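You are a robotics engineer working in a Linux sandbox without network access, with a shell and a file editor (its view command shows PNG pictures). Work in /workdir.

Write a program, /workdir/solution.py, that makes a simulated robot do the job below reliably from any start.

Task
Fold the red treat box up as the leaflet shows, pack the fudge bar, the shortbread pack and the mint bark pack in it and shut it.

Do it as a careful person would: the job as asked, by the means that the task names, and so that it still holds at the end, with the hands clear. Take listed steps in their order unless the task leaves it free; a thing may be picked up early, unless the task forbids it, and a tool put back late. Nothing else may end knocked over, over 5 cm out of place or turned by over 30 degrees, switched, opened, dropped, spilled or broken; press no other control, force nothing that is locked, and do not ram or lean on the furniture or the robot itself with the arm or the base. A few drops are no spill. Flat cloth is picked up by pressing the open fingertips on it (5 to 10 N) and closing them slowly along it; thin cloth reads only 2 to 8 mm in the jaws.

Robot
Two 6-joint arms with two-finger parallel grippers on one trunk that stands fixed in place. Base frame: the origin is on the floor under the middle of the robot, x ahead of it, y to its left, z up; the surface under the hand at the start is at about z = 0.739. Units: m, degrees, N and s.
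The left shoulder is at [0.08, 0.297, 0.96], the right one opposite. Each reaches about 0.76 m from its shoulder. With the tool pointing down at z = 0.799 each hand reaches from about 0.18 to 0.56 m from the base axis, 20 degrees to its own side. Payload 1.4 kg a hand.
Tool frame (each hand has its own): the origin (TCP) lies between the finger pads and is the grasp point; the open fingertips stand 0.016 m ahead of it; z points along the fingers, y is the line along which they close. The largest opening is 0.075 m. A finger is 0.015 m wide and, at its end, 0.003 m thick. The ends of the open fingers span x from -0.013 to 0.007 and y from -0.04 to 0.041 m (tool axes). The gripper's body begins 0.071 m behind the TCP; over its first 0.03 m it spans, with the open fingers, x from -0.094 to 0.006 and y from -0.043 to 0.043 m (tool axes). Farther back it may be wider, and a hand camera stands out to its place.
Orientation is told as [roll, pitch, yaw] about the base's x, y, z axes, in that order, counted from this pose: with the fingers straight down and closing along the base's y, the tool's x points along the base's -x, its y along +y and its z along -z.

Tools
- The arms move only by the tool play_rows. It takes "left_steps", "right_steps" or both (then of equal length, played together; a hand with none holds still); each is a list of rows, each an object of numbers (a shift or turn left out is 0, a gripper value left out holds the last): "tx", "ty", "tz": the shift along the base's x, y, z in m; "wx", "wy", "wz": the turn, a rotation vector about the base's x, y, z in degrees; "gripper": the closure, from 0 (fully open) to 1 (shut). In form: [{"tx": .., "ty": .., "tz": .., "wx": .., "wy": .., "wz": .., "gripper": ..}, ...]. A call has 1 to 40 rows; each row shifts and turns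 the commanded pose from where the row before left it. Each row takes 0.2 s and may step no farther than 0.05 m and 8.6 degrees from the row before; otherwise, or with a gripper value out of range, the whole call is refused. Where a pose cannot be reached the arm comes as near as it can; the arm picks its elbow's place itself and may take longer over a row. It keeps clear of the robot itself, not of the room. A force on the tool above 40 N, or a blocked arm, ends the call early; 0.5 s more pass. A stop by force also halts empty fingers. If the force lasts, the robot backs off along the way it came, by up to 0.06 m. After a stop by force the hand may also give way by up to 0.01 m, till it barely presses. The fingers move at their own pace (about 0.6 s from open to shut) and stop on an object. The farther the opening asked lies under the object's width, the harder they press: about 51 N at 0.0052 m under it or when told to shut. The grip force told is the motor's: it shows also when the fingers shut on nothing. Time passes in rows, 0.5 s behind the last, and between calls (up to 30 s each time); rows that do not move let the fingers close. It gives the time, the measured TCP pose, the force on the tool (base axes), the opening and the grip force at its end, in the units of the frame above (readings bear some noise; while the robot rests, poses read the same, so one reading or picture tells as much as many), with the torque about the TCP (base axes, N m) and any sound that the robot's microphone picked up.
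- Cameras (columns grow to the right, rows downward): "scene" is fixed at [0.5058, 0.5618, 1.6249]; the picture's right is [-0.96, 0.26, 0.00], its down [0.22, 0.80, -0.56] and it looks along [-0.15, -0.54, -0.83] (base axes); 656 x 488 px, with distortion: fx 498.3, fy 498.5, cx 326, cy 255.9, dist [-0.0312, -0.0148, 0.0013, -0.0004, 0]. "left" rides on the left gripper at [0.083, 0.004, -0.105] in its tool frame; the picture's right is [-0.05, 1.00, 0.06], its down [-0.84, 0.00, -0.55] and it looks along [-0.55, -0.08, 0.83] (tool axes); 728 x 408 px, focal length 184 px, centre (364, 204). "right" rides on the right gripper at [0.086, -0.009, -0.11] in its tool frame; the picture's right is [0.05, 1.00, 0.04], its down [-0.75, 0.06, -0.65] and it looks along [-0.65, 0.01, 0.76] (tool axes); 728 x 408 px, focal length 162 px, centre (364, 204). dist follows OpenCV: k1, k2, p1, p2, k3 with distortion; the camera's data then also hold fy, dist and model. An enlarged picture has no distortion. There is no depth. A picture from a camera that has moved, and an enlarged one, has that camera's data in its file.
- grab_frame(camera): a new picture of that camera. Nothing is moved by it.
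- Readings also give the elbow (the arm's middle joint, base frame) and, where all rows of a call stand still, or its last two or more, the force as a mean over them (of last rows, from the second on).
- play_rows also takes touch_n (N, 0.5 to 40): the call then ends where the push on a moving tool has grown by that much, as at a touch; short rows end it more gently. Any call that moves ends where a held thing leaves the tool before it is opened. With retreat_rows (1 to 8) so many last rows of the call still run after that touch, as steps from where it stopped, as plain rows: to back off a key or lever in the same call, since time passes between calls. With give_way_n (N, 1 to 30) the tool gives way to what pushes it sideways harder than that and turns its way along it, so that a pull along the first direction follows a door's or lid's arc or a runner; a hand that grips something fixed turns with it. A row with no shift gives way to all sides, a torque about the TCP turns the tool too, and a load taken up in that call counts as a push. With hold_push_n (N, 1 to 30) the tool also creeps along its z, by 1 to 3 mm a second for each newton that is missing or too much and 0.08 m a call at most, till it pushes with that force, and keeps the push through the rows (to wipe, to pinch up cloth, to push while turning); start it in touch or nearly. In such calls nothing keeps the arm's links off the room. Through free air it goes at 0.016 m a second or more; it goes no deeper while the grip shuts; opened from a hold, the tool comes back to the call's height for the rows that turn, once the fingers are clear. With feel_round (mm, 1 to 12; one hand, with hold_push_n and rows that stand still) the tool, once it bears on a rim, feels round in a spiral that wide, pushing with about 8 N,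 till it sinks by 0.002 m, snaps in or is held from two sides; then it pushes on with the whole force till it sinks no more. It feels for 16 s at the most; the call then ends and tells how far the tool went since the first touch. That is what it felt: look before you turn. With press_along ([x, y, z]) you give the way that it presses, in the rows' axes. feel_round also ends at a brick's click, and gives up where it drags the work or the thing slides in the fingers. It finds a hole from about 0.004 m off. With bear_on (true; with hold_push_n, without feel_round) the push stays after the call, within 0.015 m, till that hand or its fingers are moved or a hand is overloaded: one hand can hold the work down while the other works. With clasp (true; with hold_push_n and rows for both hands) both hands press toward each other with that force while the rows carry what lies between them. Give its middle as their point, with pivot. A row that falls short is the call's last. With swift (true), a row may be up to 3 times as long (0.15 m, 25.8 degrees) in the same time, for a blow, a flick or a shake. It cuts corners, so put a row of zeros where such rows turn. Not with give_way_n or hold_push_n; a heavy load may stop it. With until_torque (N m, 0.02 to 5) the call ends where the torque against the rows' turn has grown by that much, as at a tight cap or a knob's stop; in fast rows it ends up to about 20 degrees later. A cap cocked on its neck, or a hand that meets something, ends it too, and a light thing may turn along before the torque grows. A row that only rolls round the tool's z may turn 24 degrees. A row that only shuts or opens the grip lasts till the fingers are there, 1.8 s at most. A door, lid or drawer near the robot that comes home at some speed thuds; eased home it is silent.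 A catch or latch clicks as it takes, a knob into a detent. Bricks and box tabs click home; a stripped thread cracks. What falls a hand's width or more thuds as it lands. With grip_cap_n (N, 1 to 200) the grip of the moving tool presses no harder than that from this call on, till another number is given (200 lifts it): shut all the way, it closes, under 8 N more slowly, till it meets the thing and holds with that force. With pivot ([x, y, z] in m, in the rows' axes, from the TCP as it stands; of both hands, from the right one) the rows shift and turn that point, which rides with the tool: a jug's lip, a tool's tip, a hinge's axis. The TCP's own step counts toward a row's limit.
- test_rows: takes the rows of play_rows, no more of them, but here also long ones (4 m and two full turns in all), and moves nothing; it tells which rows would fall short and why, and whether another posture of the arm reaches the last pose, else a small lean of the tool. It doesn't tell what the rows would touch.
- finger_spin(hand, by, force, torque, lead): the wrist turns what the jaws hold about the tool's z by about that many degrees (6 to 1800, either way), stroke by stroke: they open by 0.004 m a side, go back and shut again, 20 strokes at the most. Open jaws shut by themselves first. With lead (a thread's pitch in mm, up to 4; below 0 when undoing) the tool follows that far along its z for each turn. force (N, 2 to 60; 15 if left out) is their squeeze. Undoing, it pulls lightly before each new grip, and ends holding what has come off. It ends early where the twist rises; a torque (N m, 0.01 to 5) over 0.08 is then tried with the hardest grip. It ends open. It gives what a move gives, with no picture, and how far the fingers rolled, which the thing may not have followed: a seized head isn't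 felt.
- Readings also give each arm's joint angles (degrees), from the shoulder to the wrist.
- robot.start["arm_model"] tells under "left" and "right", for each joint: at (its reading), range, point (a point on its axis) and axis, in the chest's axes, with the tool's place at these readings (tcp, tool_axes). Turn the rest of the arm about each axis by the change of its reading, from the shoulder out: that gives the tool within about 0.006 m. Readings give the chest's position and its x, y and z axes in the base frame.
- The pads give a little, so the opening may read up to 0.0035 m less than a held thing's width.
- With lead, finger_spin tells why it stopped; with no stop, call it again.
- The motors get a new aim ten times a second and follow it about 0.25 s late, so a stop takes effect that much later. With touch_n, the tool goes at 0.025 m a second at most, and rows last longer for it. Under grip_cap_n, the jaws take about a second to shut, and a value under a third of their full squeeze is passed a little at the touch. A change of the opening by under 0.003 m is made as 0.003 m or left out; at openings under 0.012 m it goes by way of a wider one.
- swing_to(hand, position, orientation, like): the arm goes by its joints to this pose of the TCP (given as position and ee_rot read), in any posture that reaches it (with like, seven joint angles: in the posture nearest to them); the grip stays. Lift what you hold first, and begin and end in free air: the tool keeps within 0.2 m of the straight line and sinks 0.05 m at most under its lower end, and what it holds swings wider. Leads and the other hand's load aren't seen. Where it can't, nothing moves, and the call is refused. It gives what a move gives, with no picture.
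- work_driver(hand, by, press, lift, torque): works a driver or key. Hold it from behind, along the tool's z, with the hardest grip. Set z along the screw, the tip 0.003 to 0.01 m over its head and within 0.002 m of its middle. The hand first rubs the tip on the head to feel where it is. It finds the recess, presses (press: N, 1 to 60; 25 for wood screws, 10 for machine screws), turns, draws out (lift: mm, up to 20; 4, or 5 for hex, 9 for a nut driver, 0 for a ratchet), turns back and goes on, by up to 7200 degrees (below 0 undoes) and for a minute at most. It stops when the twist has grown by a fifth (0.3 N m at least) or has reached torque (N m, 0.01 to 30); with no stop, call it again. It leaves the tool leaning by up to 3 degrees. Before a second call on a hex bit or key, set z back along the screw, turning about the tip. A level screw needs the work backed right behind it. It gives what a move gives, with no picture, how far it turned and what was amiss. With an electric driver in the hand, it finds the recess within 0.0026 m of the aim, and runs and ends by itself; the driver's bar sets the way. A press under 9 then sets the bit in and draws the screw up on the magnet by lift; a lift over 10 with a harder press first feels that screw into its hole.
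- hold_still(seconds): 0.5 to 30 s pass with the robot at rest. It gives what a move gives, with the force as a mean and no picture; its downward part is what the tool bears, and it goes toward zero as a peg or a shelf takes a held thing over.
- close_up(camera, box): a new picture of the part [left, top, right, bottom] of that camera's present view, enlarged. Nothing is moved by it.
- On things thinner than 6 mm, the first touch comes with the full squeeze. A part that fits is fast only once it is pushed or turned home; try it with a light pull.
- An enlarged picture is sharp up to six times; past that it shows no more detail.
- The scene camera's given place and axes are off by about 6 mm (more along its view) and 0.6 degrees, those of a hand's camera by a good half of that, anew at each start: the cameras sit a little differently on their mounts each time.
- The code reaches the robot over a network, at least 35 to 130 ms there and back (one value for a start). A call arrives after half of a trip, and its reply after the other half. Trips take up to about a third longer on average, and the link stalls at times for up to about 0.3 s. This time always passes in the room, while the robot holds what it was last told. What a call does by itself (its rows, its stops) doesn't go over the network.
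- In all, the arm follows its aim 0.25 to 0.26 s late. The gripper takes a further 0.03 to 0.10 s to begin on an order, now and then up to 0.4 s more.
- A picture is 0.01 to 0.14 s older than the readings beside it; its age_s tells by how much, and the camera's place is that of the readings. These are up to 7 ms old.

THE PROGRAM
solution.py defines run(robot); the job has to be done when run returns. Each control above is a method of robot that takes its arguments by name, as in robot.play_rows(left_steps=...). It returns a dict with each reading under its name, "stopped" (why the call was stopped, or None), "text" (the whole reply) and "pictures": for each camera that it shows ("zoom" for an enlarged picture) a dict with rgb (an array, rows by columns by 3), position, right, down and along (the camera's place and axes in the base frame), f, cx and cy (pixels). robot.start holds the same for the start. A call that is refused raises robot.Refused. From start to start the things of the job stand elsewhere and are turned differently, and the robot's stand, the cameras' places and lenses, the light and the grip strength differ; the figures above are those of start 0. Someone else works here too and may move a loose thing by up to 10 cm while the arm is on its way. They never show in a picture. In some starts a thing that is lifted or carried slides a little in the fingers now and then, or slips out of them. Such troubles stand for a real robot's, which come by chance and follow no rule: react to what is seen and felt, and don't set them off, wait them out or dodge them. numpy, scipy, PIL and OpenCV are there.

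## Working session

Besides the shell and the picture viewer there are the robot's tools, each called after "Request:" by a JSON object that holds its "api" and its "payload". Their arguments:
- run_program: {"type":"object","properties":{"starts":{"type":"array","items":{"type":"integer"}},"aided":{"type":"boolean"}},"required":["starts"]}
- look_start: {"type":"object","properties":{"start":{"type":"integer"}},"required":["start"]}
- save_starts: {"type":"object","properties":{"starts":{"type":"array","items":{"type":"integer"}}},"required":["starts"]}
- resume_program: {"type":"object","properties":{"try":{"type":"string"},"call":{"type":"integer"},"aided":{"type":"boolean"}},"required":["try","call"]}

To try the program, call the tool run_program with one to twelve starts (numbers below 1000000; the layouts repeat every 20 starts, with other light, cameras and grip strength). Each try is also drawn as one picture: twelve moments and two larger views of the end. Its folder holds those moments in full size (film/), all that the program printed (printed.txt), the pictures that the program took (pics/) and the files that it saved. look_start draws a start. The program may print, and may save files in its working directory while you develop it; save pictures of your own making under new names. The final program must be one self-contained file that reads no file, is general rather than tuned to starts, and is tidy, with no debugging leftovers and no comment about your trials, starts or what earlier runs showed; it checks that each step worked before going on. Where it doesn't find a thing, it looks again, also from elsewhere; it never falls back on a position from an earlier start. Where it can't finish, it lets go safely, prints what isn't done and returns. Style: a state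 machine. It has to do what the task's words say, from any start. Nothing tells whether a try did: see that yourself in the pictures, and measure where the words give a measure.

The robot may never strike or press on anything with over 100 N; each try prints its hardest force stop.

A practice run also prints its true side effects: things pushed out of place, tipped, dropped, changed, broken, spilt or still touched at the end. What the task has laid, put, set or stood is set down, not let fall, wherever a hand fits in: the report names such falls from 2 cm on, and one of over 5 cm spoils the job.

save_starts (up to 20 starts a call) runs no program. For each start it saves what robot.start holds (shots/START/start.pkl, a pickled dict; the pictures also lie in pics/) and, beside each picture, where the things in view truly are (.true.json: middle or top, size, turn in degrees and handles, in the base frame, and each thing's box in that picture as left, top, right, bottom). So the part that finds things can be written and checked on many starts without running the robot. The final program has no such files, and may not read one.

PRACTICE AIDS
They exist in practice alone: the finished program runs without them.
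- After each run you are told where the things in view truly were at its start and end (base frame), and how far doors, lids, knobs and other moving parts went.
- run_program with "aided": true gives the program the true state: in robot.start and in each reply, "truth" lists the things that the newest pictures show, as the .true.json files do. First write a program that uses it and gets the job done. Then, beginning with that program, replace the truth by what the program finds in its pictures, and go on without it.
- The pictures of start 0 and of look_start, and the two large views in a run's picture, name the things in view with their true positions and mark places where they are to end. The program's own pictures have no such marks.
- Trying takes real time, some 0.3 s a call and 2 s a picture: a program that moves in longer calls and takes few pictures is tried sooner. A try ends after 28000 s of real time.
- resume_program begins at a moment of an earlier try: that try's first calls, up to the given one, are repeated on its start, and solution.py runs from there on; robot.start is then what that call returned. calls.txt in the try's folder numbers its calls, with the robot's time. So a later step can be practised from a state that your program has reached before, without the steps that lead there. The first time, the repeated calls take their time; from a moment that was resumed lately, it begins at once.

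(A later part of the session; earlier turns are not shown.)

```bash
cd /workdir && cat src/a_kin.py src/b_box.py src/c_arm.py
```

```text
import math
import re
from contextlib import suppress
from typing import NamedTuple

import cv2
import numpy as np
from scipy.spatial.transform import Rotation

MM = 0.001
UP = np.array([0.0, 0.0, 1.0])
TOOL_DOWN = np.diag([-1.0, 1.0, -1.0])


def unit(v):
    v = np.asarray(v, float)
    return v / np.linalg.norm(v)


def rotvec_matrix(w):
    return cv2.Rodrigues(np.asarray(w, float))[0]


def matrix_rotvec(R):
    return Rotation.from_matrix(R).as_rotvec()


def turn(axis, degrees):
    return rotvec_matrix(unit(axis) * math.radians(degrees))


def pose(R=None, p=None):
    R = np.eye(3) if R is None else R
    p = np.zeros(3) if p is None else np.asarray(p, float)
    T = np.zeros(np.broadcast_shapes(R.shape[:-2], p.shape[:-1]) + (4, 4))
    T[..., :3, :3], T[..., :3, 3], T[..., 3, 3] = R, p, 1
    return T


def inverse(T):
    R = np.swapaxes(T[..., :3, :3], -1, -2)
    return pose(R, -(R @ T[..., :3, 3:])[..., 0])


def apply(T, points):
    """A point, or rows of points, moved by a pose or by each of a stack of poses."""
    points = np.asarray(points, float)
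    if points.ndim == 1:
        return T[..., :3, :3] @ points + T[..., :3, 3]
    return points @ np.swapaxes(T[..., :3, :3], -1, -2) + T[..., None, :3, 3]


def about(point, axis, degrees):
    R = turn(axis, degrees)
    return pose(R, np.asarray(point, float) - R @ point)


def blend(A, B, s):
    w = matrix_rotvec(B[:3, :3] @ A[:3, :3].T)
    return pose(rotvec_matrix(w * s) @ A[:3, :3], A[:3, 3] + s * (B[:3, 3] - A[:3, 3]))


def gap(A, B):
    """Shift and rotation vector (radians) that lead from pose A to pose B."""
    return np.r_[B[:3, 3] - A[:3, 3], matrix_rotvec(B[:3, :3] @ A[:3, :3].T)]


def spin(axis, angle):
    """Rotation matrices about the x (0), y (1) or z (2) axis for an array of angles."""
    angle = np.asarray(angle, float)
    R = np.zeros(angle.shape + (3, 3))
    i, j = (axis + 1) % 3, (axis + 2) % 3
    R[..., axis, axis] = 1
    R[..., i, i] = R[..., j, j] = np.cos(angle)
    R[..., j, i] = np.sin(angle)
    R[..., i, j] = -R[..., j, i]
    return R


class Chain:
    """Closed-form kinematics of one arm. Joint angles are in radians; all methods take stacks, too."""
    JOINTS = [0, 1, 3, 4, 5, 6]
    SHOULDER = np.array([0.02, 0, 0])
    UPPER = np.array([0, 0, 0.264])
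    FORE = np.array([0.245, 0, 0.06])
    NECK = np.array([0, 0, -0.074])
    WRIST = np.array([-0.044, 0, -0.1663])

    def __init__(self, model, chest):
        self.low, self.high = np.radians(model['range'])[self.JOINTS].T
        self.root = np.array(chest) + np.array(model['point'][0]) * [1, 1, 0]
        self.side = np.sign(self.root[1])

    def links(self, q):
        """Poses of the upper arm, the forearm, the neck (at the wrist) and the tool."""
        q = np.moveaxis(np.asarray(q, float), -1, 0)
        yaw = spin(2, -self.side * q[0])
        upper = pose(yaw @ spin(1, q[1]), self.root + yaw @ self.SHOULDER)
        fore = upper @ pose(spin(1, q[2] - math.pi / 2), self.UPPER)
        neck = fore @ pose(spin(1, q[3] - math.pi / 2), self.FORE) @ pose(None, self.NECK)
        hand = spin(0, self.side * (q[4] - math.pi / 2)) @ spin(2, self.side * q[5]) @ TOOL_DOWN
        return upper, fore, neck, neck @ pose(hand, -hand @ self.WRIST)

    def forward(self, q):
        return self.links(q)[3]

    def axes(self, q):
        """The tool's pose, a point on each joint's axis and the axes."""
        upper, fore, neck, tool = self.links(q)
        across, wrist = upper[..., :3, 1], neck[..., :3, 3]
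        points = self.root, upper[..., :3, 3], fore[..., :3, 3], apply(fore, self.FORE), wrist, wrist
        axes = -self.side * UP, across, across, across, self.side * neck[..., :3, 0], -self.side * tool[..., :3, 2]
        return tool, np.stack(np.broadcast_arrays(*points), -2), np.stack(np.broadcast_arrays(*axes), -2)

    def solve(self, tool):
        """Joint angles for a tool pose and the least room that they have to a joint's end."""
        R = tool[..., :3, :3]
        wrist = tool[..., :3, 3] + R @ self.WRIST - self.root
        azimuth = np.arctan2(wrist[..., 1], wrist[..., 0])
        local = spin(2, -azimuth) @ R @ TOOL_DOWN
        pitch = np.arctan2(local[..., 0, 2], local[..., 2, 2])
        hand = spin(1, -pitch) @ local
        out = np.hypot(wrist[..., 0], wrist[..., 1]) - self.SHOULDER[0] - self.NECK[2] * np.sin(pitch)
        up = wrist[..., 2] - self.NECK[2] * np.cos(pitch)
        a, b, c = self.UPPER[2], np.linalg.norm(self.FORE), np.hypot(out, up)
        shoulder = np.arctan2(out, up) - np.arccos(np.clip((a * a + c * c - b * b) / (2 * a * c), -1, 1))
        elbow = np.arccos(np.clip((c * c - a * a - b * b) / (2 * a * b), -1, 1)) + math.asin(self.FORE[2] / b)
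        q = np.stack([-self.side * azimuth, shoulder, elbow, pitch + math.pi - shoulder - elbow,
                      math.pi / 2 + self.side * np.arctan2(-hand[..., 1, 2], hand[..., 2, 2]),
                      self.side * np.arctan2(-hand[..., 0, 1], hand[..., 0, 0])], axis=-1)
        return q, np.minimum(np.minimum(q - self.low, self.high - q).min(axis=-1), 20 * (a + b - c))


# The blank in its own frame, in mm: u across, v from the front wall to the lid, w up.
HALF_CARD = 1.5


def mirrored(outline):
    return [(-u, v) for u, v in reversed(outline)]


def symmetric(half):
    return half + mirrored(half)


def build_panels():
    """name: (parent, a point on the crease, the crease's axis, anticlockwise outline)"""
    east, west = (1, 0, 0), (-1, 0, 0)
    panels = {
        'base': (None, None, None, symmetric([(86.5, -91.6), (86.5, 91.6)])),
        'front': ('base', (0, -91.6), west, symmetric([(88, -140.5), (88, -96), (86.5, -91.6)])),
        'top': ('front', (0, -140.5), west, symmetric([(84.5, -147.5), (84.5, -140.5)])),
        'inner': ('top', (0, -147.5), west, symmetric(
            [(29.5, -194.2), (33, -197.2), (63.5, -197.2), (67, -194.2), (81, -194.2), (84.5, -147.5)])),
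        'back': ('base', (0, 91.6), east, symmetric([(86.5, 91.6), (86.5, 140.7)])),
        'lid': ('back', (0, 140.7), east, symmetric([(82.2, 140.7), (82.2, 313.8)])),
        'flap': ('lid', (0, 313.8), east, symmetric([(77, 313.8), (65.5, 354)])),
    }
    right = {
        'side': ('base', (86.5, 0), (0, -1, 0),
                 [(86.5, -88.3), (135.6, -88.3), (135.6, 88.3), (86.5, 88.3)]),
        'front ear': ('side', (0, -88.3), west,
                      [(90, -147.2), (123.8, -147.2), (133.7, -127.7), (133.7, -88.3), (90, -88.3)]),
        'back ear': ('side', (0, 88.3), east,
                     [(90, 88.3), (133.7, 88.3), (133.7, 124.8), (123.8, 144.3), (90, 144.3)]),
        'wing': ('lid', (82.2, 0), (0, -1, 0),
                 [(82.2, 147), (90, 149), (98, 153.7), (106.5, 163), (115, 176), (122.8, 191.5),
                  (122.8, 290.5), (82.2, 306.5)]),
    }
    for name, (parent, (u, v), axis, outline) in right.items():
        panels[name + '+'] = (parent + '+' * (parent == 'side'), (u, v), axis, outline)
        panels[name + '-'] = (parent + '-' * (parent == 'side'), (-u, v), (axis[0], -axis[1], 0),
                              mirrored(outline))
    return panels


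PANELS = build_panels()


def panel_poses(angles):
    """Pose of each panel in the box frame (m) for the given crease angles (degrees)."""
    poses = {}
    for name, (parent, point, axis, _) in PANELS.items():
        poses[name] = np.eye(4) if parent is None else \
            poses[parent] @ about(np.r_[point, 0] * MM, axis, angles.get(name, 0.0))
    return poses


def build_rim(spacing=4.0):
    """Points along the cut edges: panel names, places (m) and outward normals."""
    outlines = {name: np.array(panel[3], np.float32) for name, panel in PANELS.items()}
    names, points, normals = [], [], []
    for name, outline in outlines.items():
        for a, b in zip(outline, np.roll(outline, -1, axis=0)):
            length = np.linalg.norm(b - a)
            normal = np.array([b[1] - a[1], a[0] - b[0]]) / length
            count = int(length / spacing)
            for s in (np.arange(count) + 0.5) / max(count, 1):
                p = a + s * (b - a)
                beyond = [tuple(map(float, p + d * normal)) for d in (1.0, 5.0)]
                if all(cv2.pointPolygonTest(o, x, False) < 0 for o in outlines.values() for x in beyond):
                    names.append(name)
                    points.append(np.r_[p, 0] * MM)
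                    normals.append(np.r_[normal, 0])
    return np.array(names), np.array(points), np.array(normals)


RIM_PANEL, RIM_POINT, RIM_NORMAL = build_rim()


class View:
    """A picture with its camera; the pose has x right, y down and z along the view."""

    def __init__(self, picture, camera_pose=None):
        self.rgb = picture['rgb']
        axes = np.array([picture['right'], picture['down'], picture['along']]).T
        self.told = pose(Rotation.from_matrix(axes).as_matrix(), picture['position'])
        self.pose = self.told.copy() if camera_pose is None else camera_pose
        self.focal = np.array([picture['f'], picture.get('fy', picture['f'])])
        self.centre = np.array([picture['cx'], picture['cy']]) - 0.5
        self.dist = np.array(picture.get('dist', np.zeros(5)), float)
        self.size = np.array(self.rgb.shape[1::-1])

    def project(self, points, camera_pose=None):
        T = self.pose if camera_pose is None else camera_pose
        local = (np.asarray(points, float) - T[:3, 3]) @ T[:3, :3]
        xy = local[..., :2] / np.maximum(local[..., 2:], 1e-4)
        if self.dist.any():
            k1, k2, p1, p2, k3 = self.dist
            x, y = xy[..., 0], xy[..., 1]
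            r2 = np.minimum(x * x + y * y, 1.2)
            radial = 1 + r2 * (k1 + r2 * (k2 + r2 * k3))
            xy = np.stack([x * radial + 2 * p1 * x * y + p2 * (r2 + 2 * x * x),
                           y * radial + p1 * (r2 + 2 * y * y) + 2 * p2 * x * y], axis=-1)
        return xy * self.focal + self.centre

    def inside(self, pixels, margin=2):
        return ((pixels >= margin) & (pixels <= self.size - 1 - margin)).all(axis=-1)


def sample(image, pixels):
    pixels = np.clip(pixels, -1e4, 1e4).astype(np.float32)
    return cv2.remap(image, pixels[..., 0], pixels[..., 1], cv2.INTER_LINEAR, borderMode=cv2.BORDER_REPLICATE)


HANDS = ('left', 'right')
TIP = 0.016
FULL_OPENING = 0.075


# The arm as capsules, in mm: link, two ends, radius.
LIMBS = np.array([(3, 7, 0, 12, -50, 0, -59, 8), (3, 3, 56, -83, 3, -56, -83, 6), (3, -92, 64, -76, -92, -64, -76, 8),
                  (3, -45, 0, -120, -45, 0, -168, 31), (3, -8, 0, -118, 98, 0, -122, 10),
                  (2, 27, 0, 14, 73, 0, -4, 32), (2, 72, 0, 22, -3, 0, 62, 31), (2, 9, 1, 62, 9, -1, 62, 48),
                  (1, 30, 0, 61, 250, 0, 55, 33), (0, 0, 0, 0, 0, 0, 264, 36)])
TRUNK_FRONT = 0.172


def segment_distance(a0, a1, b0, b1):
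    u, v, w = a1 - a0, b1 - b0, a0 - b0
    uu, uv, vv, uw, vw = ((x * y).sum(-1) for x, y in ((u, u), (u, v), (v, v), (u, w), (v, w)))
    s = np.clip((uv * vw - vv * uw) / (uu * vv - uv * uv + 1e-14), 0, 1)
    t = np.clip((uv * s + vw) / vv, 0, 1)
    s = np.clip((uv * t - uw) / uu, 0, 1)
    return np.linalg.norm(w + s[..., None] * u - t[..., None] * v, axis=-1)


def limb_ends(chain, q):
    """Both ends of every capsule, shaped (..., capsule, 2, 3)."""
    frames = np.stack(chain.links(q), axis=-3)[..., LIMBS[:, 0], :, :]
    ends = LIMBS[:, 1:7].reshape(-1, 2, 3) * MM
    return ends @ np.swapaxes(frames[..., :3, :3], -1, -2) + frames[..., None, :3, 3]


def arms_clearance(one, other):
    a, b = one[..., :, None, :, :], other[..., None, :, :, :]
    distance = segment_distance(a[..., 0, :], a[..., 1, :], b[..., 0, :], b[..., 1, :])
    return (distance - (LIMBS[:, 7, None] + LIMBS[:, 7]) * MM).min(axis=(-1, -2))


def trunk_clearance(ends):
    hand = ends[..., :8, :, :]
    front = TRUNK_FRONT - np.clip(hand[..., 2] - 0.9, 0, 0.02)
    return (hand[..., 0] - LIMBS[:8, 7, None] * MM - front + np.maximum(np.abs(hand[..., 1]) - 0.42, 0) * 3).min(axis=(-1, -2))


class Arm:
    """One arm: its readings, its commanded pose and the errors that lie between them and the truth.

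    Poses that the rest of the program deals in are true poses of the fingertip frame, which is the
    tool frame moved to the end of the fingers."""
    # Base shift and tilt, joint offsets, sag per N m, camera shift and tilt, posture-bound rest.
    ERROR_MEAN = np.r_[np.zeros(12), np.radians([0, 0.03, 0.06, 0.6, 0.6, 0.6]), np.zeros(12)]
    ERROR_SPREAD = np.r_[[0.006] * 3, np.radians([0.8, 1.0, 0.3]), np.radians([1, 1.2, 1.2, 1.5, 2, 1.5]),
                         np.radians([0.001, 0.05, 0.08, 0.2, 0.4, 0.4]), [0.004, 0.003, 0.008],
                         np.radians([0.4] * 3), [0.0009] * 3, np.radians([0.2] * 3)]
    FRICTION_LAG = np.radians([0.35, 0.55, 0.27, 0.58, 0.62, 0.6])
    LAG_PER_NM = np.radians([0, 0.055, 0.12, 0.28, 0.2, 0])
    STIFFNESS = np.array([75.0, 74.0, 72.0, 29.0, 9.0, 9.0])
    WEIGHTS = 9.81 * np.array([0, 1.47, 0.98, 0.47, 0.40, 0.6])
    MASS_SHARES = np.diag([1, 0.5, 0.5, 0.3, 0, 0]) + np.diag([0, 0.5, 0.5, 0.7, 1], 1)

    def __init__(self, name, start):
        self.name = name
        self.chain = Chain(start['arm_model'][name], start['chest position'])
        self.errors = self.ERROR_MEAN.copy()
        self.push = np.zeros(4)
        self.lead = np.zeros(6)
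        self.read(start)
        self.commanded = self.reading.copy()
        self.aim = self.q.copy()
        self.jaws = self.opening
        self.mount = inverse(self.reading) @ View(start['pictures'][name]).told

    def read(self, reply):
        turned = Rotation.from_euler('xyz', reply[self.name + '_ee_rot'], degrees=True).as_matrix()
        self.reading = pose(turned @ TOOL_DOWN, reply[self.name + '_position'])
        self.q = self.chain.solve(self.reading)[0]
        self.force = np.array(reply[self.name + '_contact_force'])
        self.opening = reply[self.name + '_opening']

    def gravity_torque(self, q):
        tool, points, axes = self.chain.axes(q)
        centres = self.MASS_SHARES @ points
        centres[..., 5, :] = apply(tool, [-0.04, 0, -0.075])
        outward = np.triu(np.ones((6, 6))) * self.WEIGHTS
        lever = outward @ centres - points * outward.sum(axis=1)[:, None]
        return lever[..., 0] * axes[..., 1] - lever[..., 1] * axes[..., 0]

    def strain(self, q, force, offset=0.0):
        """How far the joints must be sent beyond q to push with a force, at an offset across the jaws."""
        tool, points, axes = self.chain.axes(q)
        contact = apply(tool, [0, 0, TIP]) + tool[..., :3, 1] * np.asarray(offset)[..., None]
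        levers = np.cross(axes, contact[..., None, :] - points)
        return (levers * np.asarray(force)[..., None, :]).sum(axis=-1) / self.STIFFNESS

    def lag(self, q):
        return self.FRICTION_LAG + self.LAG_PER_NM * np.abs(self.gravity_torque(q))

    def wrist_pose(self, q, errors=None):
        e = self.errors if errors is None else errors
        bent = self.chain.forward(q + e[6:12] + e[12:18] * self.gravity_torque(q))
        shoulder = self.chain.root - 0.041 * UP
        tilt = rotvec_matrix(e[3:6])
        return pose(tilt, shoulder - tilt @ shoulder + e[:3]) @ bent @ pose(rotvec_matrix(e[27:30]), e[24:27])

    def camera_pose(self, errors=None):
        e = self.errors if errors is None else errors
        shifted = pose(rotvec_matrix(e[21:24]) @ self.mount[:3, :3], self.mount[:3, 3] + e[18:21])
        return self.wrist_pose(self.q, e) @ shifted

    def tip_pose(self, q=None):
        return self.wrist_pose(self.q if q is None else q) @ pose(None, [0, 0, TIP])

    def joints_for(self, target):
        """Joint readings at which the fingertips are truly at the target, and their room."""
        q, room = self.chain.solve(target @ pose(None, [0, 0, -TIP]))
        for _ in range(3):
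            q, room = self.chain.solve(target @ inverse(self.tip_pose(q)) @ self.chain.forward(q))
        return q, room
```

```bash
cd /workdir && cat src/d_rig.py src/e_plan.py
```

```text
LOG = []  # DEV


class Trouble(Exception):
    """A step did not go as planned."""


class Stop(NamedTuple):
    """A point of a hand's path in the base frame; push is a force and its offset across the jaws."""
    pose: np.ndarray
    opening: float
    push: np.ndarray = np.zeros(4)
    speed: float = 0.08


class Rig:
    """Moves both arms along fingertip paths, making up for their errors and their friction."""
    ROW_S = 0.2
    JAW_RATE = 0.06

    def __init__(self, robot):
        self.robot = robot
        self.arms = {hand: Arm(hand, robot.start) for hand in HANDS}
        self.reply = robot.start
        self.heard = ''

    def move(self, paths, rest=0, **options):
        """paths: for each hand the stops to pass; the hands reach their n-th stops together."""
        last = {hand: Stop(arm.tip_pose(arm.aim), arm.jaws, arm.push) for hand, arm in self.arms.items()}
        tracks = {hand: [] for hand in paths}
        for stops in zip(*paths.values()):
            seconds = 0.0
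            for hand, stop in zip(paths, stops):
                way = gap(last[hand].pose, stop.pose)
                seconds = max(seconds, np.linalg.norm(way[:3]) / stop.speed, np.linalg.norm(way[3:]) * 0.12 / stop.speed,
                              abs(stop.opening - last[hand].opening) / self.JAW_RATE,
                              np.linalg.norm(stop.push - last[hand].push) / 30)
            count = max(1, math.ceil(seconds / self.ROW_S - 0.05))
            for hand, stop in zip(paths, stops):
                A, last[hand] = last[hand], stop
                for s in np.arange(1, count + 1) / count:
                    q, room = self.arms[hand].joints_for(blend(A.pose, stop.pose, s))
                    if room < 0:
                        raise Trouble(f'the {hand} hand cannot reach {np.round(stop.pose[:3, 3], 3).tolist()}')
                    tracks[hand].append((q, A.opening + s * (stop.opening - A.opening), A.push + s * (stop.push - A.push)))
        self.play(tracks, rest, **options)

    def swing(self, hand, route, opening):
        """Through joint space by way of the given joint angles."""
        arm = self.arms[hand]
        track = []
        for a, b in zip([arm.aim] + list(route), route):
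            pace = np.abs(b - a) / np.radians([30, 25, 25, 40, 45, 60])
            track += list(np.linspace(a, b, math.ceil(pace.max() / self.ROW_S) + 2)[1:])
        self.play({hand: [(q, opening, np.zeros(4)) for q in track]})
        # Rows are relative, so an absolute order at the end keeps the commanded pose known.
        attitude = Rotation.from_matrix(arm.commanded[:3, :3] @ TOOL_DOWN).as_euler('xyz', degrees=True)
        with suppress(self.robot.Refused):
            arm.read(self.robot.swing_to(hand=hand, position=arm.commanded[:3, 3].tolist(), orientation=attitude.tolist()))

    def play(self, tracks, rest=0, leads=None, **options):
        """tracks: for each hand and row the joint angles, the opening and the push."""
        rows = [{} for _ in next(iter(tracks.values()))]
        for hand, track in tracks.items():
            arm = self.arms[hand]
            for row, (q, opening, push) in zip(rows, track):
                arm.lead = arm.lag(q) * np.tanh((q - arm.aim) / math.radians(0.08)) if leads is None else leads[hand]
                sent = np.clip(q + arm.lead + arm.strain(q, push[:3], push[3]), arm.chain.low + 0.005, arm.chain.high - 0.005)
                arm.aim, arm.jaws, arm.push = q, opening, push
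                row[hand] = arm.chain.forward(sent), opening
                LOG.append((hand, 'row', q, sent, push))  # DEV
        self.send(rows + rows[-1:] * rest, **options)
        for hand in tracks: LOG.append((hand, 'end', self.arms[hand].q, rest, leads is not None))  # DEV

    def send(self, rows, carrying=False, **options):
        """rows: for each row and hand the pose to command and the opening."""
        while rows:
            steps, reached = {hand: [] for hand in rows[0]}, []
            before = {hand: self.arms[hand].commanded for hand in steps}
            for row in rows:
                ways = {hand: gap(before[hand], row[hand][0]) * np.repeat([1, 180 / math.pi], 3) for hand in row}
                parts = math.ceil(max(max(np.linalg.norm(w[:3]) / 0.049, np.linalg.norm(w[3:]) / 8.5, 1) for w in ways.values()))
                if len(reached) + parts > 40:
                    break
                reached += [len(set(reached))] * parts
                for hand, (before[hand], opening) in row.items():
                    step = dict(zip(('tx', 'ty', 'tz', 'wx', 'wy', 'wz'), (ways[hand] / parts).tolist()))
                    steps[hand] += [dict(step, gripper=float(np.clip(1 - opening / FULL_OPENING, 0, 1)))] * parts
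            self.reply = self.robot.play_rows(**{hand + '_steps': steps[hand] for hand in steps}, **options)
            text = self.reply['text']
            extra = [l for l in text.split('\n') if not l.startswith(('left_', 'right_', 'time', 'chest', 'stops so')) and 'joints allow' not in l]  # DEV
            if extra: P('NOTE', [e[:70] for e in extra])  # DEV
            cut = self.reply['stopped'] or 'out of reach' in text
            for hand, arm in self.arms.items():
                arm.read(self.reply)
                if hand in steps:
                    arm.commanded = arm.reading if cut else before[hand]
            if not cut:
                rows = rows[reached[-1] + 1:]
            elif 'left the tool' in text and not carrying:
                row = re.search(r'stopped in row (\d+)', text)
                rows = rows[reached[min(int(row[1]), len(reached)) - 1 if row else -1]:]
            else:
                for hand in steps:
                    self.arms[hand].aim, self.arms[hand].push = self.arms[hand].q, np.zeros(4)
                raise Trouble('a hand fell short of its path')

    def settle(self, hand, within=0.0015, tries=4):
        """Nudges the joints against their friction till the fingertips are where they were sent."""
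        arm = self.arms[hand]
        for _ in range(tries):
            if np.linalg.norm(gap(arm.tip_pose(), arm.tip_pose(arm.aim))[:3]) < within:
                break
            error = arm.aim - arm.q
            sign = np.sign(error) * (np.abs(error) > np.radians([0.07, 0.07, 0.07, 0.12, 0.15, 0.4]))
            lead = sign * np.maximum(sign * (arm.lead + error), 0.85 * arm.lag(arm.q))
            self.play({hand: [(arm.aim, arm.jaws, arm.push)]}, rest=1, leads={hand: lead})


def build_hand():
    """The hand as spheres in the fingertip frame (mm): centre, radius and which jaw moves it."""
    spheres = []
    for height, count in ((1, 2), (10, 2), (20, 3), (32, 4), (45, 4), (58, 4), (74, 5)):
        radius = np.interp(height, [0, 27, 66], [1.2, 3, 11.5])
        heel = np.interp(height, [0, 50, 72], [-5, -50, -92])
        for x in np.linspace(7 - radius, heel + radius, count):
            spheres += [(x, jaw * radius, -height, radius, jaw) for jaw in (-1, 1)]
    spheres += [(x, y, -102, 17, 0) for x in (-8, -44, -80) for y in (-42, -14, 14, 42)]
    spheres += [(-44, 0, -145, 32, 0), (20, 0, -135, 10, 0), (55, 0, -135, 10, 0), (92, 0, -132, 18, 0)]
    return np.array(spheres)


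HAND_SPHERES = build_hand()


class Block(NamedTuple):
    """A cuboid that the arms keep clear of."""
    pose: np.ndarray
    half: np.ndarray


def panel_blocks(box, angles, leave_out=()):
    blocks = []
    for name, T in panel_poses(angles).items():
        if name not in leave_out:
            low, high = np.min(PANELS[name][3], axis=0), np.max(PANELS[name][3], axis=0)
            blocks.append(Block(box @ T @ pose(None, np.r_[low + high, 0] * MM / 2), np.r_[high - low, 3] * MM / 2))
    return blocks


def arm_spheres(arm, q, opening, bare=0.0):
    """Centres and radii of spheres that cover hand, wrist and forearm, but for `bare` mm of the fingers."""
    hand = HAND_SPHERES[-HAND_SPHERES[:, 2] >= bare]
    local = hand[:, :3] * MM + np.outer(hand[:, 4], [0, opening / 2, 0])
    tip = arm.tip_pose(q)
    ends = limb_ends(arm.chain, q)
    limbs = np.concatenate([ends[..., 5:7, 0, :], ends[..., 3:9, 1, :][..., [0, 2, 4], :],
                            np.linspace(ends[..., 8, 0, :], ends[..., 8, 1, :], 5, axis=-2)], axis=-2)
    true_from_read = tip @ pose(None, [0, 0, -TIP]) @ inverse(arm.chain.forward(q))
    return (np.concatenate([apply(tip, local), apply(true_from_read, limbs)], axis=-2),
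            np.r_[hand[:, 3] * MM, np.full(limbs.shape[-2], 0.038)])


def block_clearance(centres, radii, blocks):
    least = np.full(centres.shape[:-2], 1.0)
    for block in blocks:
        beyond = np.abs((centres - block.pose[:3, 3]) @ block.pose[:3, :3]) - block.half
        distance = np.sqrt((np.maximum(beyond, 0) ** 2).sum(axis=-1))
        least = np.minimum(least, (distance - radii).min(axis=-1))
    return least


def attitudes(tilts, yaw_step=15, headings=12):
    """Attitudes of the hand: leaning by the given angles to all sides, and turned about its own axis."""
    result = []
    for tilt in tilts:
        for heading in np.arange(headings if tilt else 1) * 2 * math.pi / headings:
            lean = turn([math.cos(heading), math.sin(heading), 0], tilt)
            result += list(lean @ spin(2, np.radians(np.arange(0, 360, yaw_step))) @ TOOL_DOWN)
    return np.array(result)


def overhang(R, direction):
    """By how many degrees the leading edge of the shut fingers leans toward a level direction."""
    edges = R @ np.array([(x, y, -27) for x in (-24, 0) for y in (-3.7, 3.7)]).T
    return np.degrees(np.arctan2(np.asarray(direction) @ edges, UP @ edges)).max(axis=-1)


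class Key(NamedTuple):
    """A moment of a stroke, in the box frame and in mm.

    at: where the fingertip is; that is the middle between the two, unless `other` gives the direction
    from the working finger to the other one. turned: the hand's turn from its chosen attitude.
    angles: the creases that differ at this moment from what they are before the stroke."""
    at: tuple
    opening: float = 0.0
    force: tuple = (0, 0, 0)
    turned: np.ndarray = np.eye(3)
    other: tuple = (0, 0, 0)
    angles: dict = {}
    speed: float = 0.06
    squeeze: float = 0.0

    def stop(self, box, attitude):
        R = self.turned @ attitude
        offset = -np.sign(R[..., 1] @ self.other) * self.opening * MM / 2
        place = np.asarray(self.at) * MM - R[..., 1] * offset[..., None]
        force = np.broadcast_to(box[:3, :3] @ self.force, offset.shape + (3,))
        return Stop(box @ pose(R, place), max(self.opening - self.squeeze, 0) * MM,
                    np.concatenate([force, offset[..., None]], -1), self.speed)


class Role(NamedTuple):
    """One way for a hand to do its part: its keys, the attitudes to choose from and what each costs."""
    keys: list
    attitudes: np.ndarray
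    cost: np.ndarray = 0.0
    touches: tuple = ()
    depth: float = 50.0


class Part(NamedTuple):
    """A role as given to a hand."""
    hand: str
    attitude: np.ndarray
    role: Role
    merit: float
    limbs: np.ndarray


def shortfall(margin, enough):
    """Cost of a margin: none where it is enough, and growing steeply as it goes to zero."""
    return np.where(margin > 0, 10 * np.maximum(1 - margin / enough, 0) ** 2, np.inf)


class Planner:
    """Chooses hands and attitudes for strokes, and finds free ways between them."""

    def __init__(self, arms, world):
        self.arms, self.world = arms, world
        self.random = np.random.default_rng(0)
        self.why = []  # DEV

    def parts(self, hand, role, states=({},), keep=40):
        """The best attitudes for a role; states are further crease angles to keep clear of at its last key."""
        arm, world = self.arms[hand], self.world
        R, cost = role.attitudes, np.broadcast_to(role.cost, len(role.attitudes))
        margins, limbs = np.ones((len(R), 4)), np.zeros((len(R), 0, len(LIMBS), 2, 3))
        for key in role.keys:
            stop = key.stop(world.box, R)
            q, room = arm.joints_for(stop.pose)
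            both = np.stack([q, q + arm.strain(q, stop.push[:, :3], stop.push[:, 3])], axis=1)
            room = np.minimum(room, np.minimum(both - arm.chain.low, arm.chain.high - both).min(axis=(1, 2)))
            ends = limb_ends(arm.chain, both)
            margins[:, :2] = np.minimum(margins[:, :2], np.c_[room - 0.035, trunk_clearance(ends).min(axis=1) - 0.004])
            fit = (margins > 0).all(axis=1)
            if not fit.any(): self.why.append((hand, I(key.at), (margins > 0).sum(0), (margins[np.argmax((margins * [0.15, 1, 1, 1]).min(1))] * [57, 1e3, 1e3, 1e3]).round()))  # DEV
            R, cost, q, margins = R[fit], cost[fit], q[fit], margins[fit]
            limbs = np.concatenate([limbs, ends], axis=1)[fit]
            if not fit.any():
                return []
            spheres = arm_spheres(arm, q, key.opening * MM, 15)
            upper = arm_spheres(arm, q, key.opening * MM, role.depth)
            for angles in states if key is role.keys[-1] else [{}]:
                angles = {**world.angles, **key.angles, **angles}
                card = np.minimum(block_clearance(*spheres, panel_blocks(world.box, angles, role.touches) + [world.table]),
                                  block_clearance(*upper, panel_blocks(world.box, angles, set(PANELS) - set(role.touches))))
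                margins[:, 2] = np.minimum(margins[:, 2], card - 0.002)
            things = block_clearance(*arm_spheres(arm, q, key.opening * MM), world.obstacles())
            margins[:, 3] = np.minimum(margins[:, 3], things - 0.003)
        cost = cost + shortfall(margins, np.array([0.15, 0.02, 0.010, 0.02])).sum(axis=1)
        order = [i for i in np.argsort(cost) if np.isfinite(cost[i])]
        if not order: self.why.append((hand, I(key.at), (margins > 0).sum(0), (margins[np.argmax((margins * [0.15, 1, 1, 1]).min(1))] * [57, 1e3, 1e3, 1e3]).round()))  # DEV
        order = order[:keep // 2] + order[keep // 2:4 * keep:7]
        return [Part(hand, R[i], role, -cost[i], limbs[i]) for i in order]

    def solo(self, roles, hands=HANDS):
        parts = [part for hand in hands for role in roles for part in self.parts(hand, role, keep=2)]
        if not parts:
            raise Trouble('no hand can do this from where it stands')
        return max(parts, key=lambda part: part.merit)

    def duet(self, works, holds):
        """A part for one hand that works and one for the other, which holds at its last key meanwhile."""
        best, pair = -np.inf, None
        states = [key.angles for key in works[0].keys]
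        states = [s for i, s in enumerate(states) if s not in states[:i]]
        for worker, holder in (HANDS, HANDS[::-1]):
            working = [part for role in works for part in self.parts(worker, role)]
            holding = [part for role in holds if working for part in self.parts(holder, role, states)]
            if not holding:
                continue
            merits = np.array([part.merit for part in holding])
            held = np.array([part.limbs[-2:] for part in holding])
            for work in sorted(working, key=lambda part: -part.merit):
                hopeful = np.flatnonzero(work.merit + merits > best)
                if not len(hopeful):
                    break
                moving = work.limbs.reshape(-1, 2, *work.limbs.shape[1:])
                apart = np.ones(len(hopeful))
                for limbs in moving[::-1]:
                    apart = np.minimum(apart, arms_clearance(held[hopeful], limbs).min(axis=1))
                    hopeful, apart = hopeful[apart > 0.012], apart[apart > 0.012]
                merit = work.merit + merits[hopeful] - shortfall(apart - 0.012, 0.03)
                if len(merit) and merit.max() > best:
                    best, pair = merit.max(), (work, holding[hopeful[merit.argmax()]])
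        if pair is None:
            raise Trouble('the hands cannot both reach their places')
        return pair

    def clearance(self, hand, q, opening, load=0.0):
        """How far joint angles keep an arm, and a ball of radius `load` at its fingertips, from all else."""
        arm, other = self.arms[hand], self.arms[HANDS[hand == 'left']]
        ends = limb_ends(arm.chain, q)
        centres, radii = arm_spheres(arm, q, opening)
        radii = np.r_[max(radii[0], load), radii[1:]]
        blocks = panel_blocks(self.world.box, self.world.angles) + [self.world.table] + self.world.obstacles()
        margins = [block_clearance(centres, radii, blocks), trunk_clearance(ends) + 0.008]
        for held in (other.aim, other.chain.solve(other.commanded)[0]):
            margins.append(arms_clearance(ends, limb_ends(other.chain, held)) - 0.004)
        return np.min(margins, axis=0)

    def route(self, hand, goal, opening, load=0.0):
        """Joint angles to pass on a free way to the goal."""
        arm = self.arms[hand]
        ends = np.array([arm.aim, goal])
        wanted = min(0.02, self.clearance(hand, ends, opening, load).min() - 0.003)
        routes = ends[None]
        for spread in (0.15, 0.3, 0.5, 0.7, 0.7, 0.7):
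            routes = routes[np.argsort(np.abs(np.diff(routes, axis=1)).sum(axis=(1, 2)))]
            for samples in (3, 24):
                ways = np.linspace(routes[:, :-1], routes[:, 1:], samples, axis=2)
                routes = routes[self.clearance(hand, ways, opening, load).min(axis=(1, 2)) >= wanted][:12]
            if len(routes):
                return routes[0, 1:]
            shares = np.sort(self.random.uniform(0, 1, (150, 2, 1)), axis=1)
            noise = self.random.normal(0, spread, (150, 1, 6)) + self.random.normal(0, spread / 2, (150, 2, 6))
            vias = ends[0] + shares * (goal - ends[0]) + noise - spread * np.array([0, 0.5, 0.5, 0, 0, 0])
            vias = np.clip(vias, arm.chain.low + [0.1, 0.1, 0.6, 0.1, 0.35, 0.1], arm.chain.high - [0.1, 0.1, 0.1, 0.1, 0.35, 0.1])
            routes = np.concatenate([np.tile(ends[:1], (150, 1, 1)), vias, np.tile(ends[1:], (150, 1, 1))], axis=1)
        raise Trouble(f'the {hand} hand has no free way')
```

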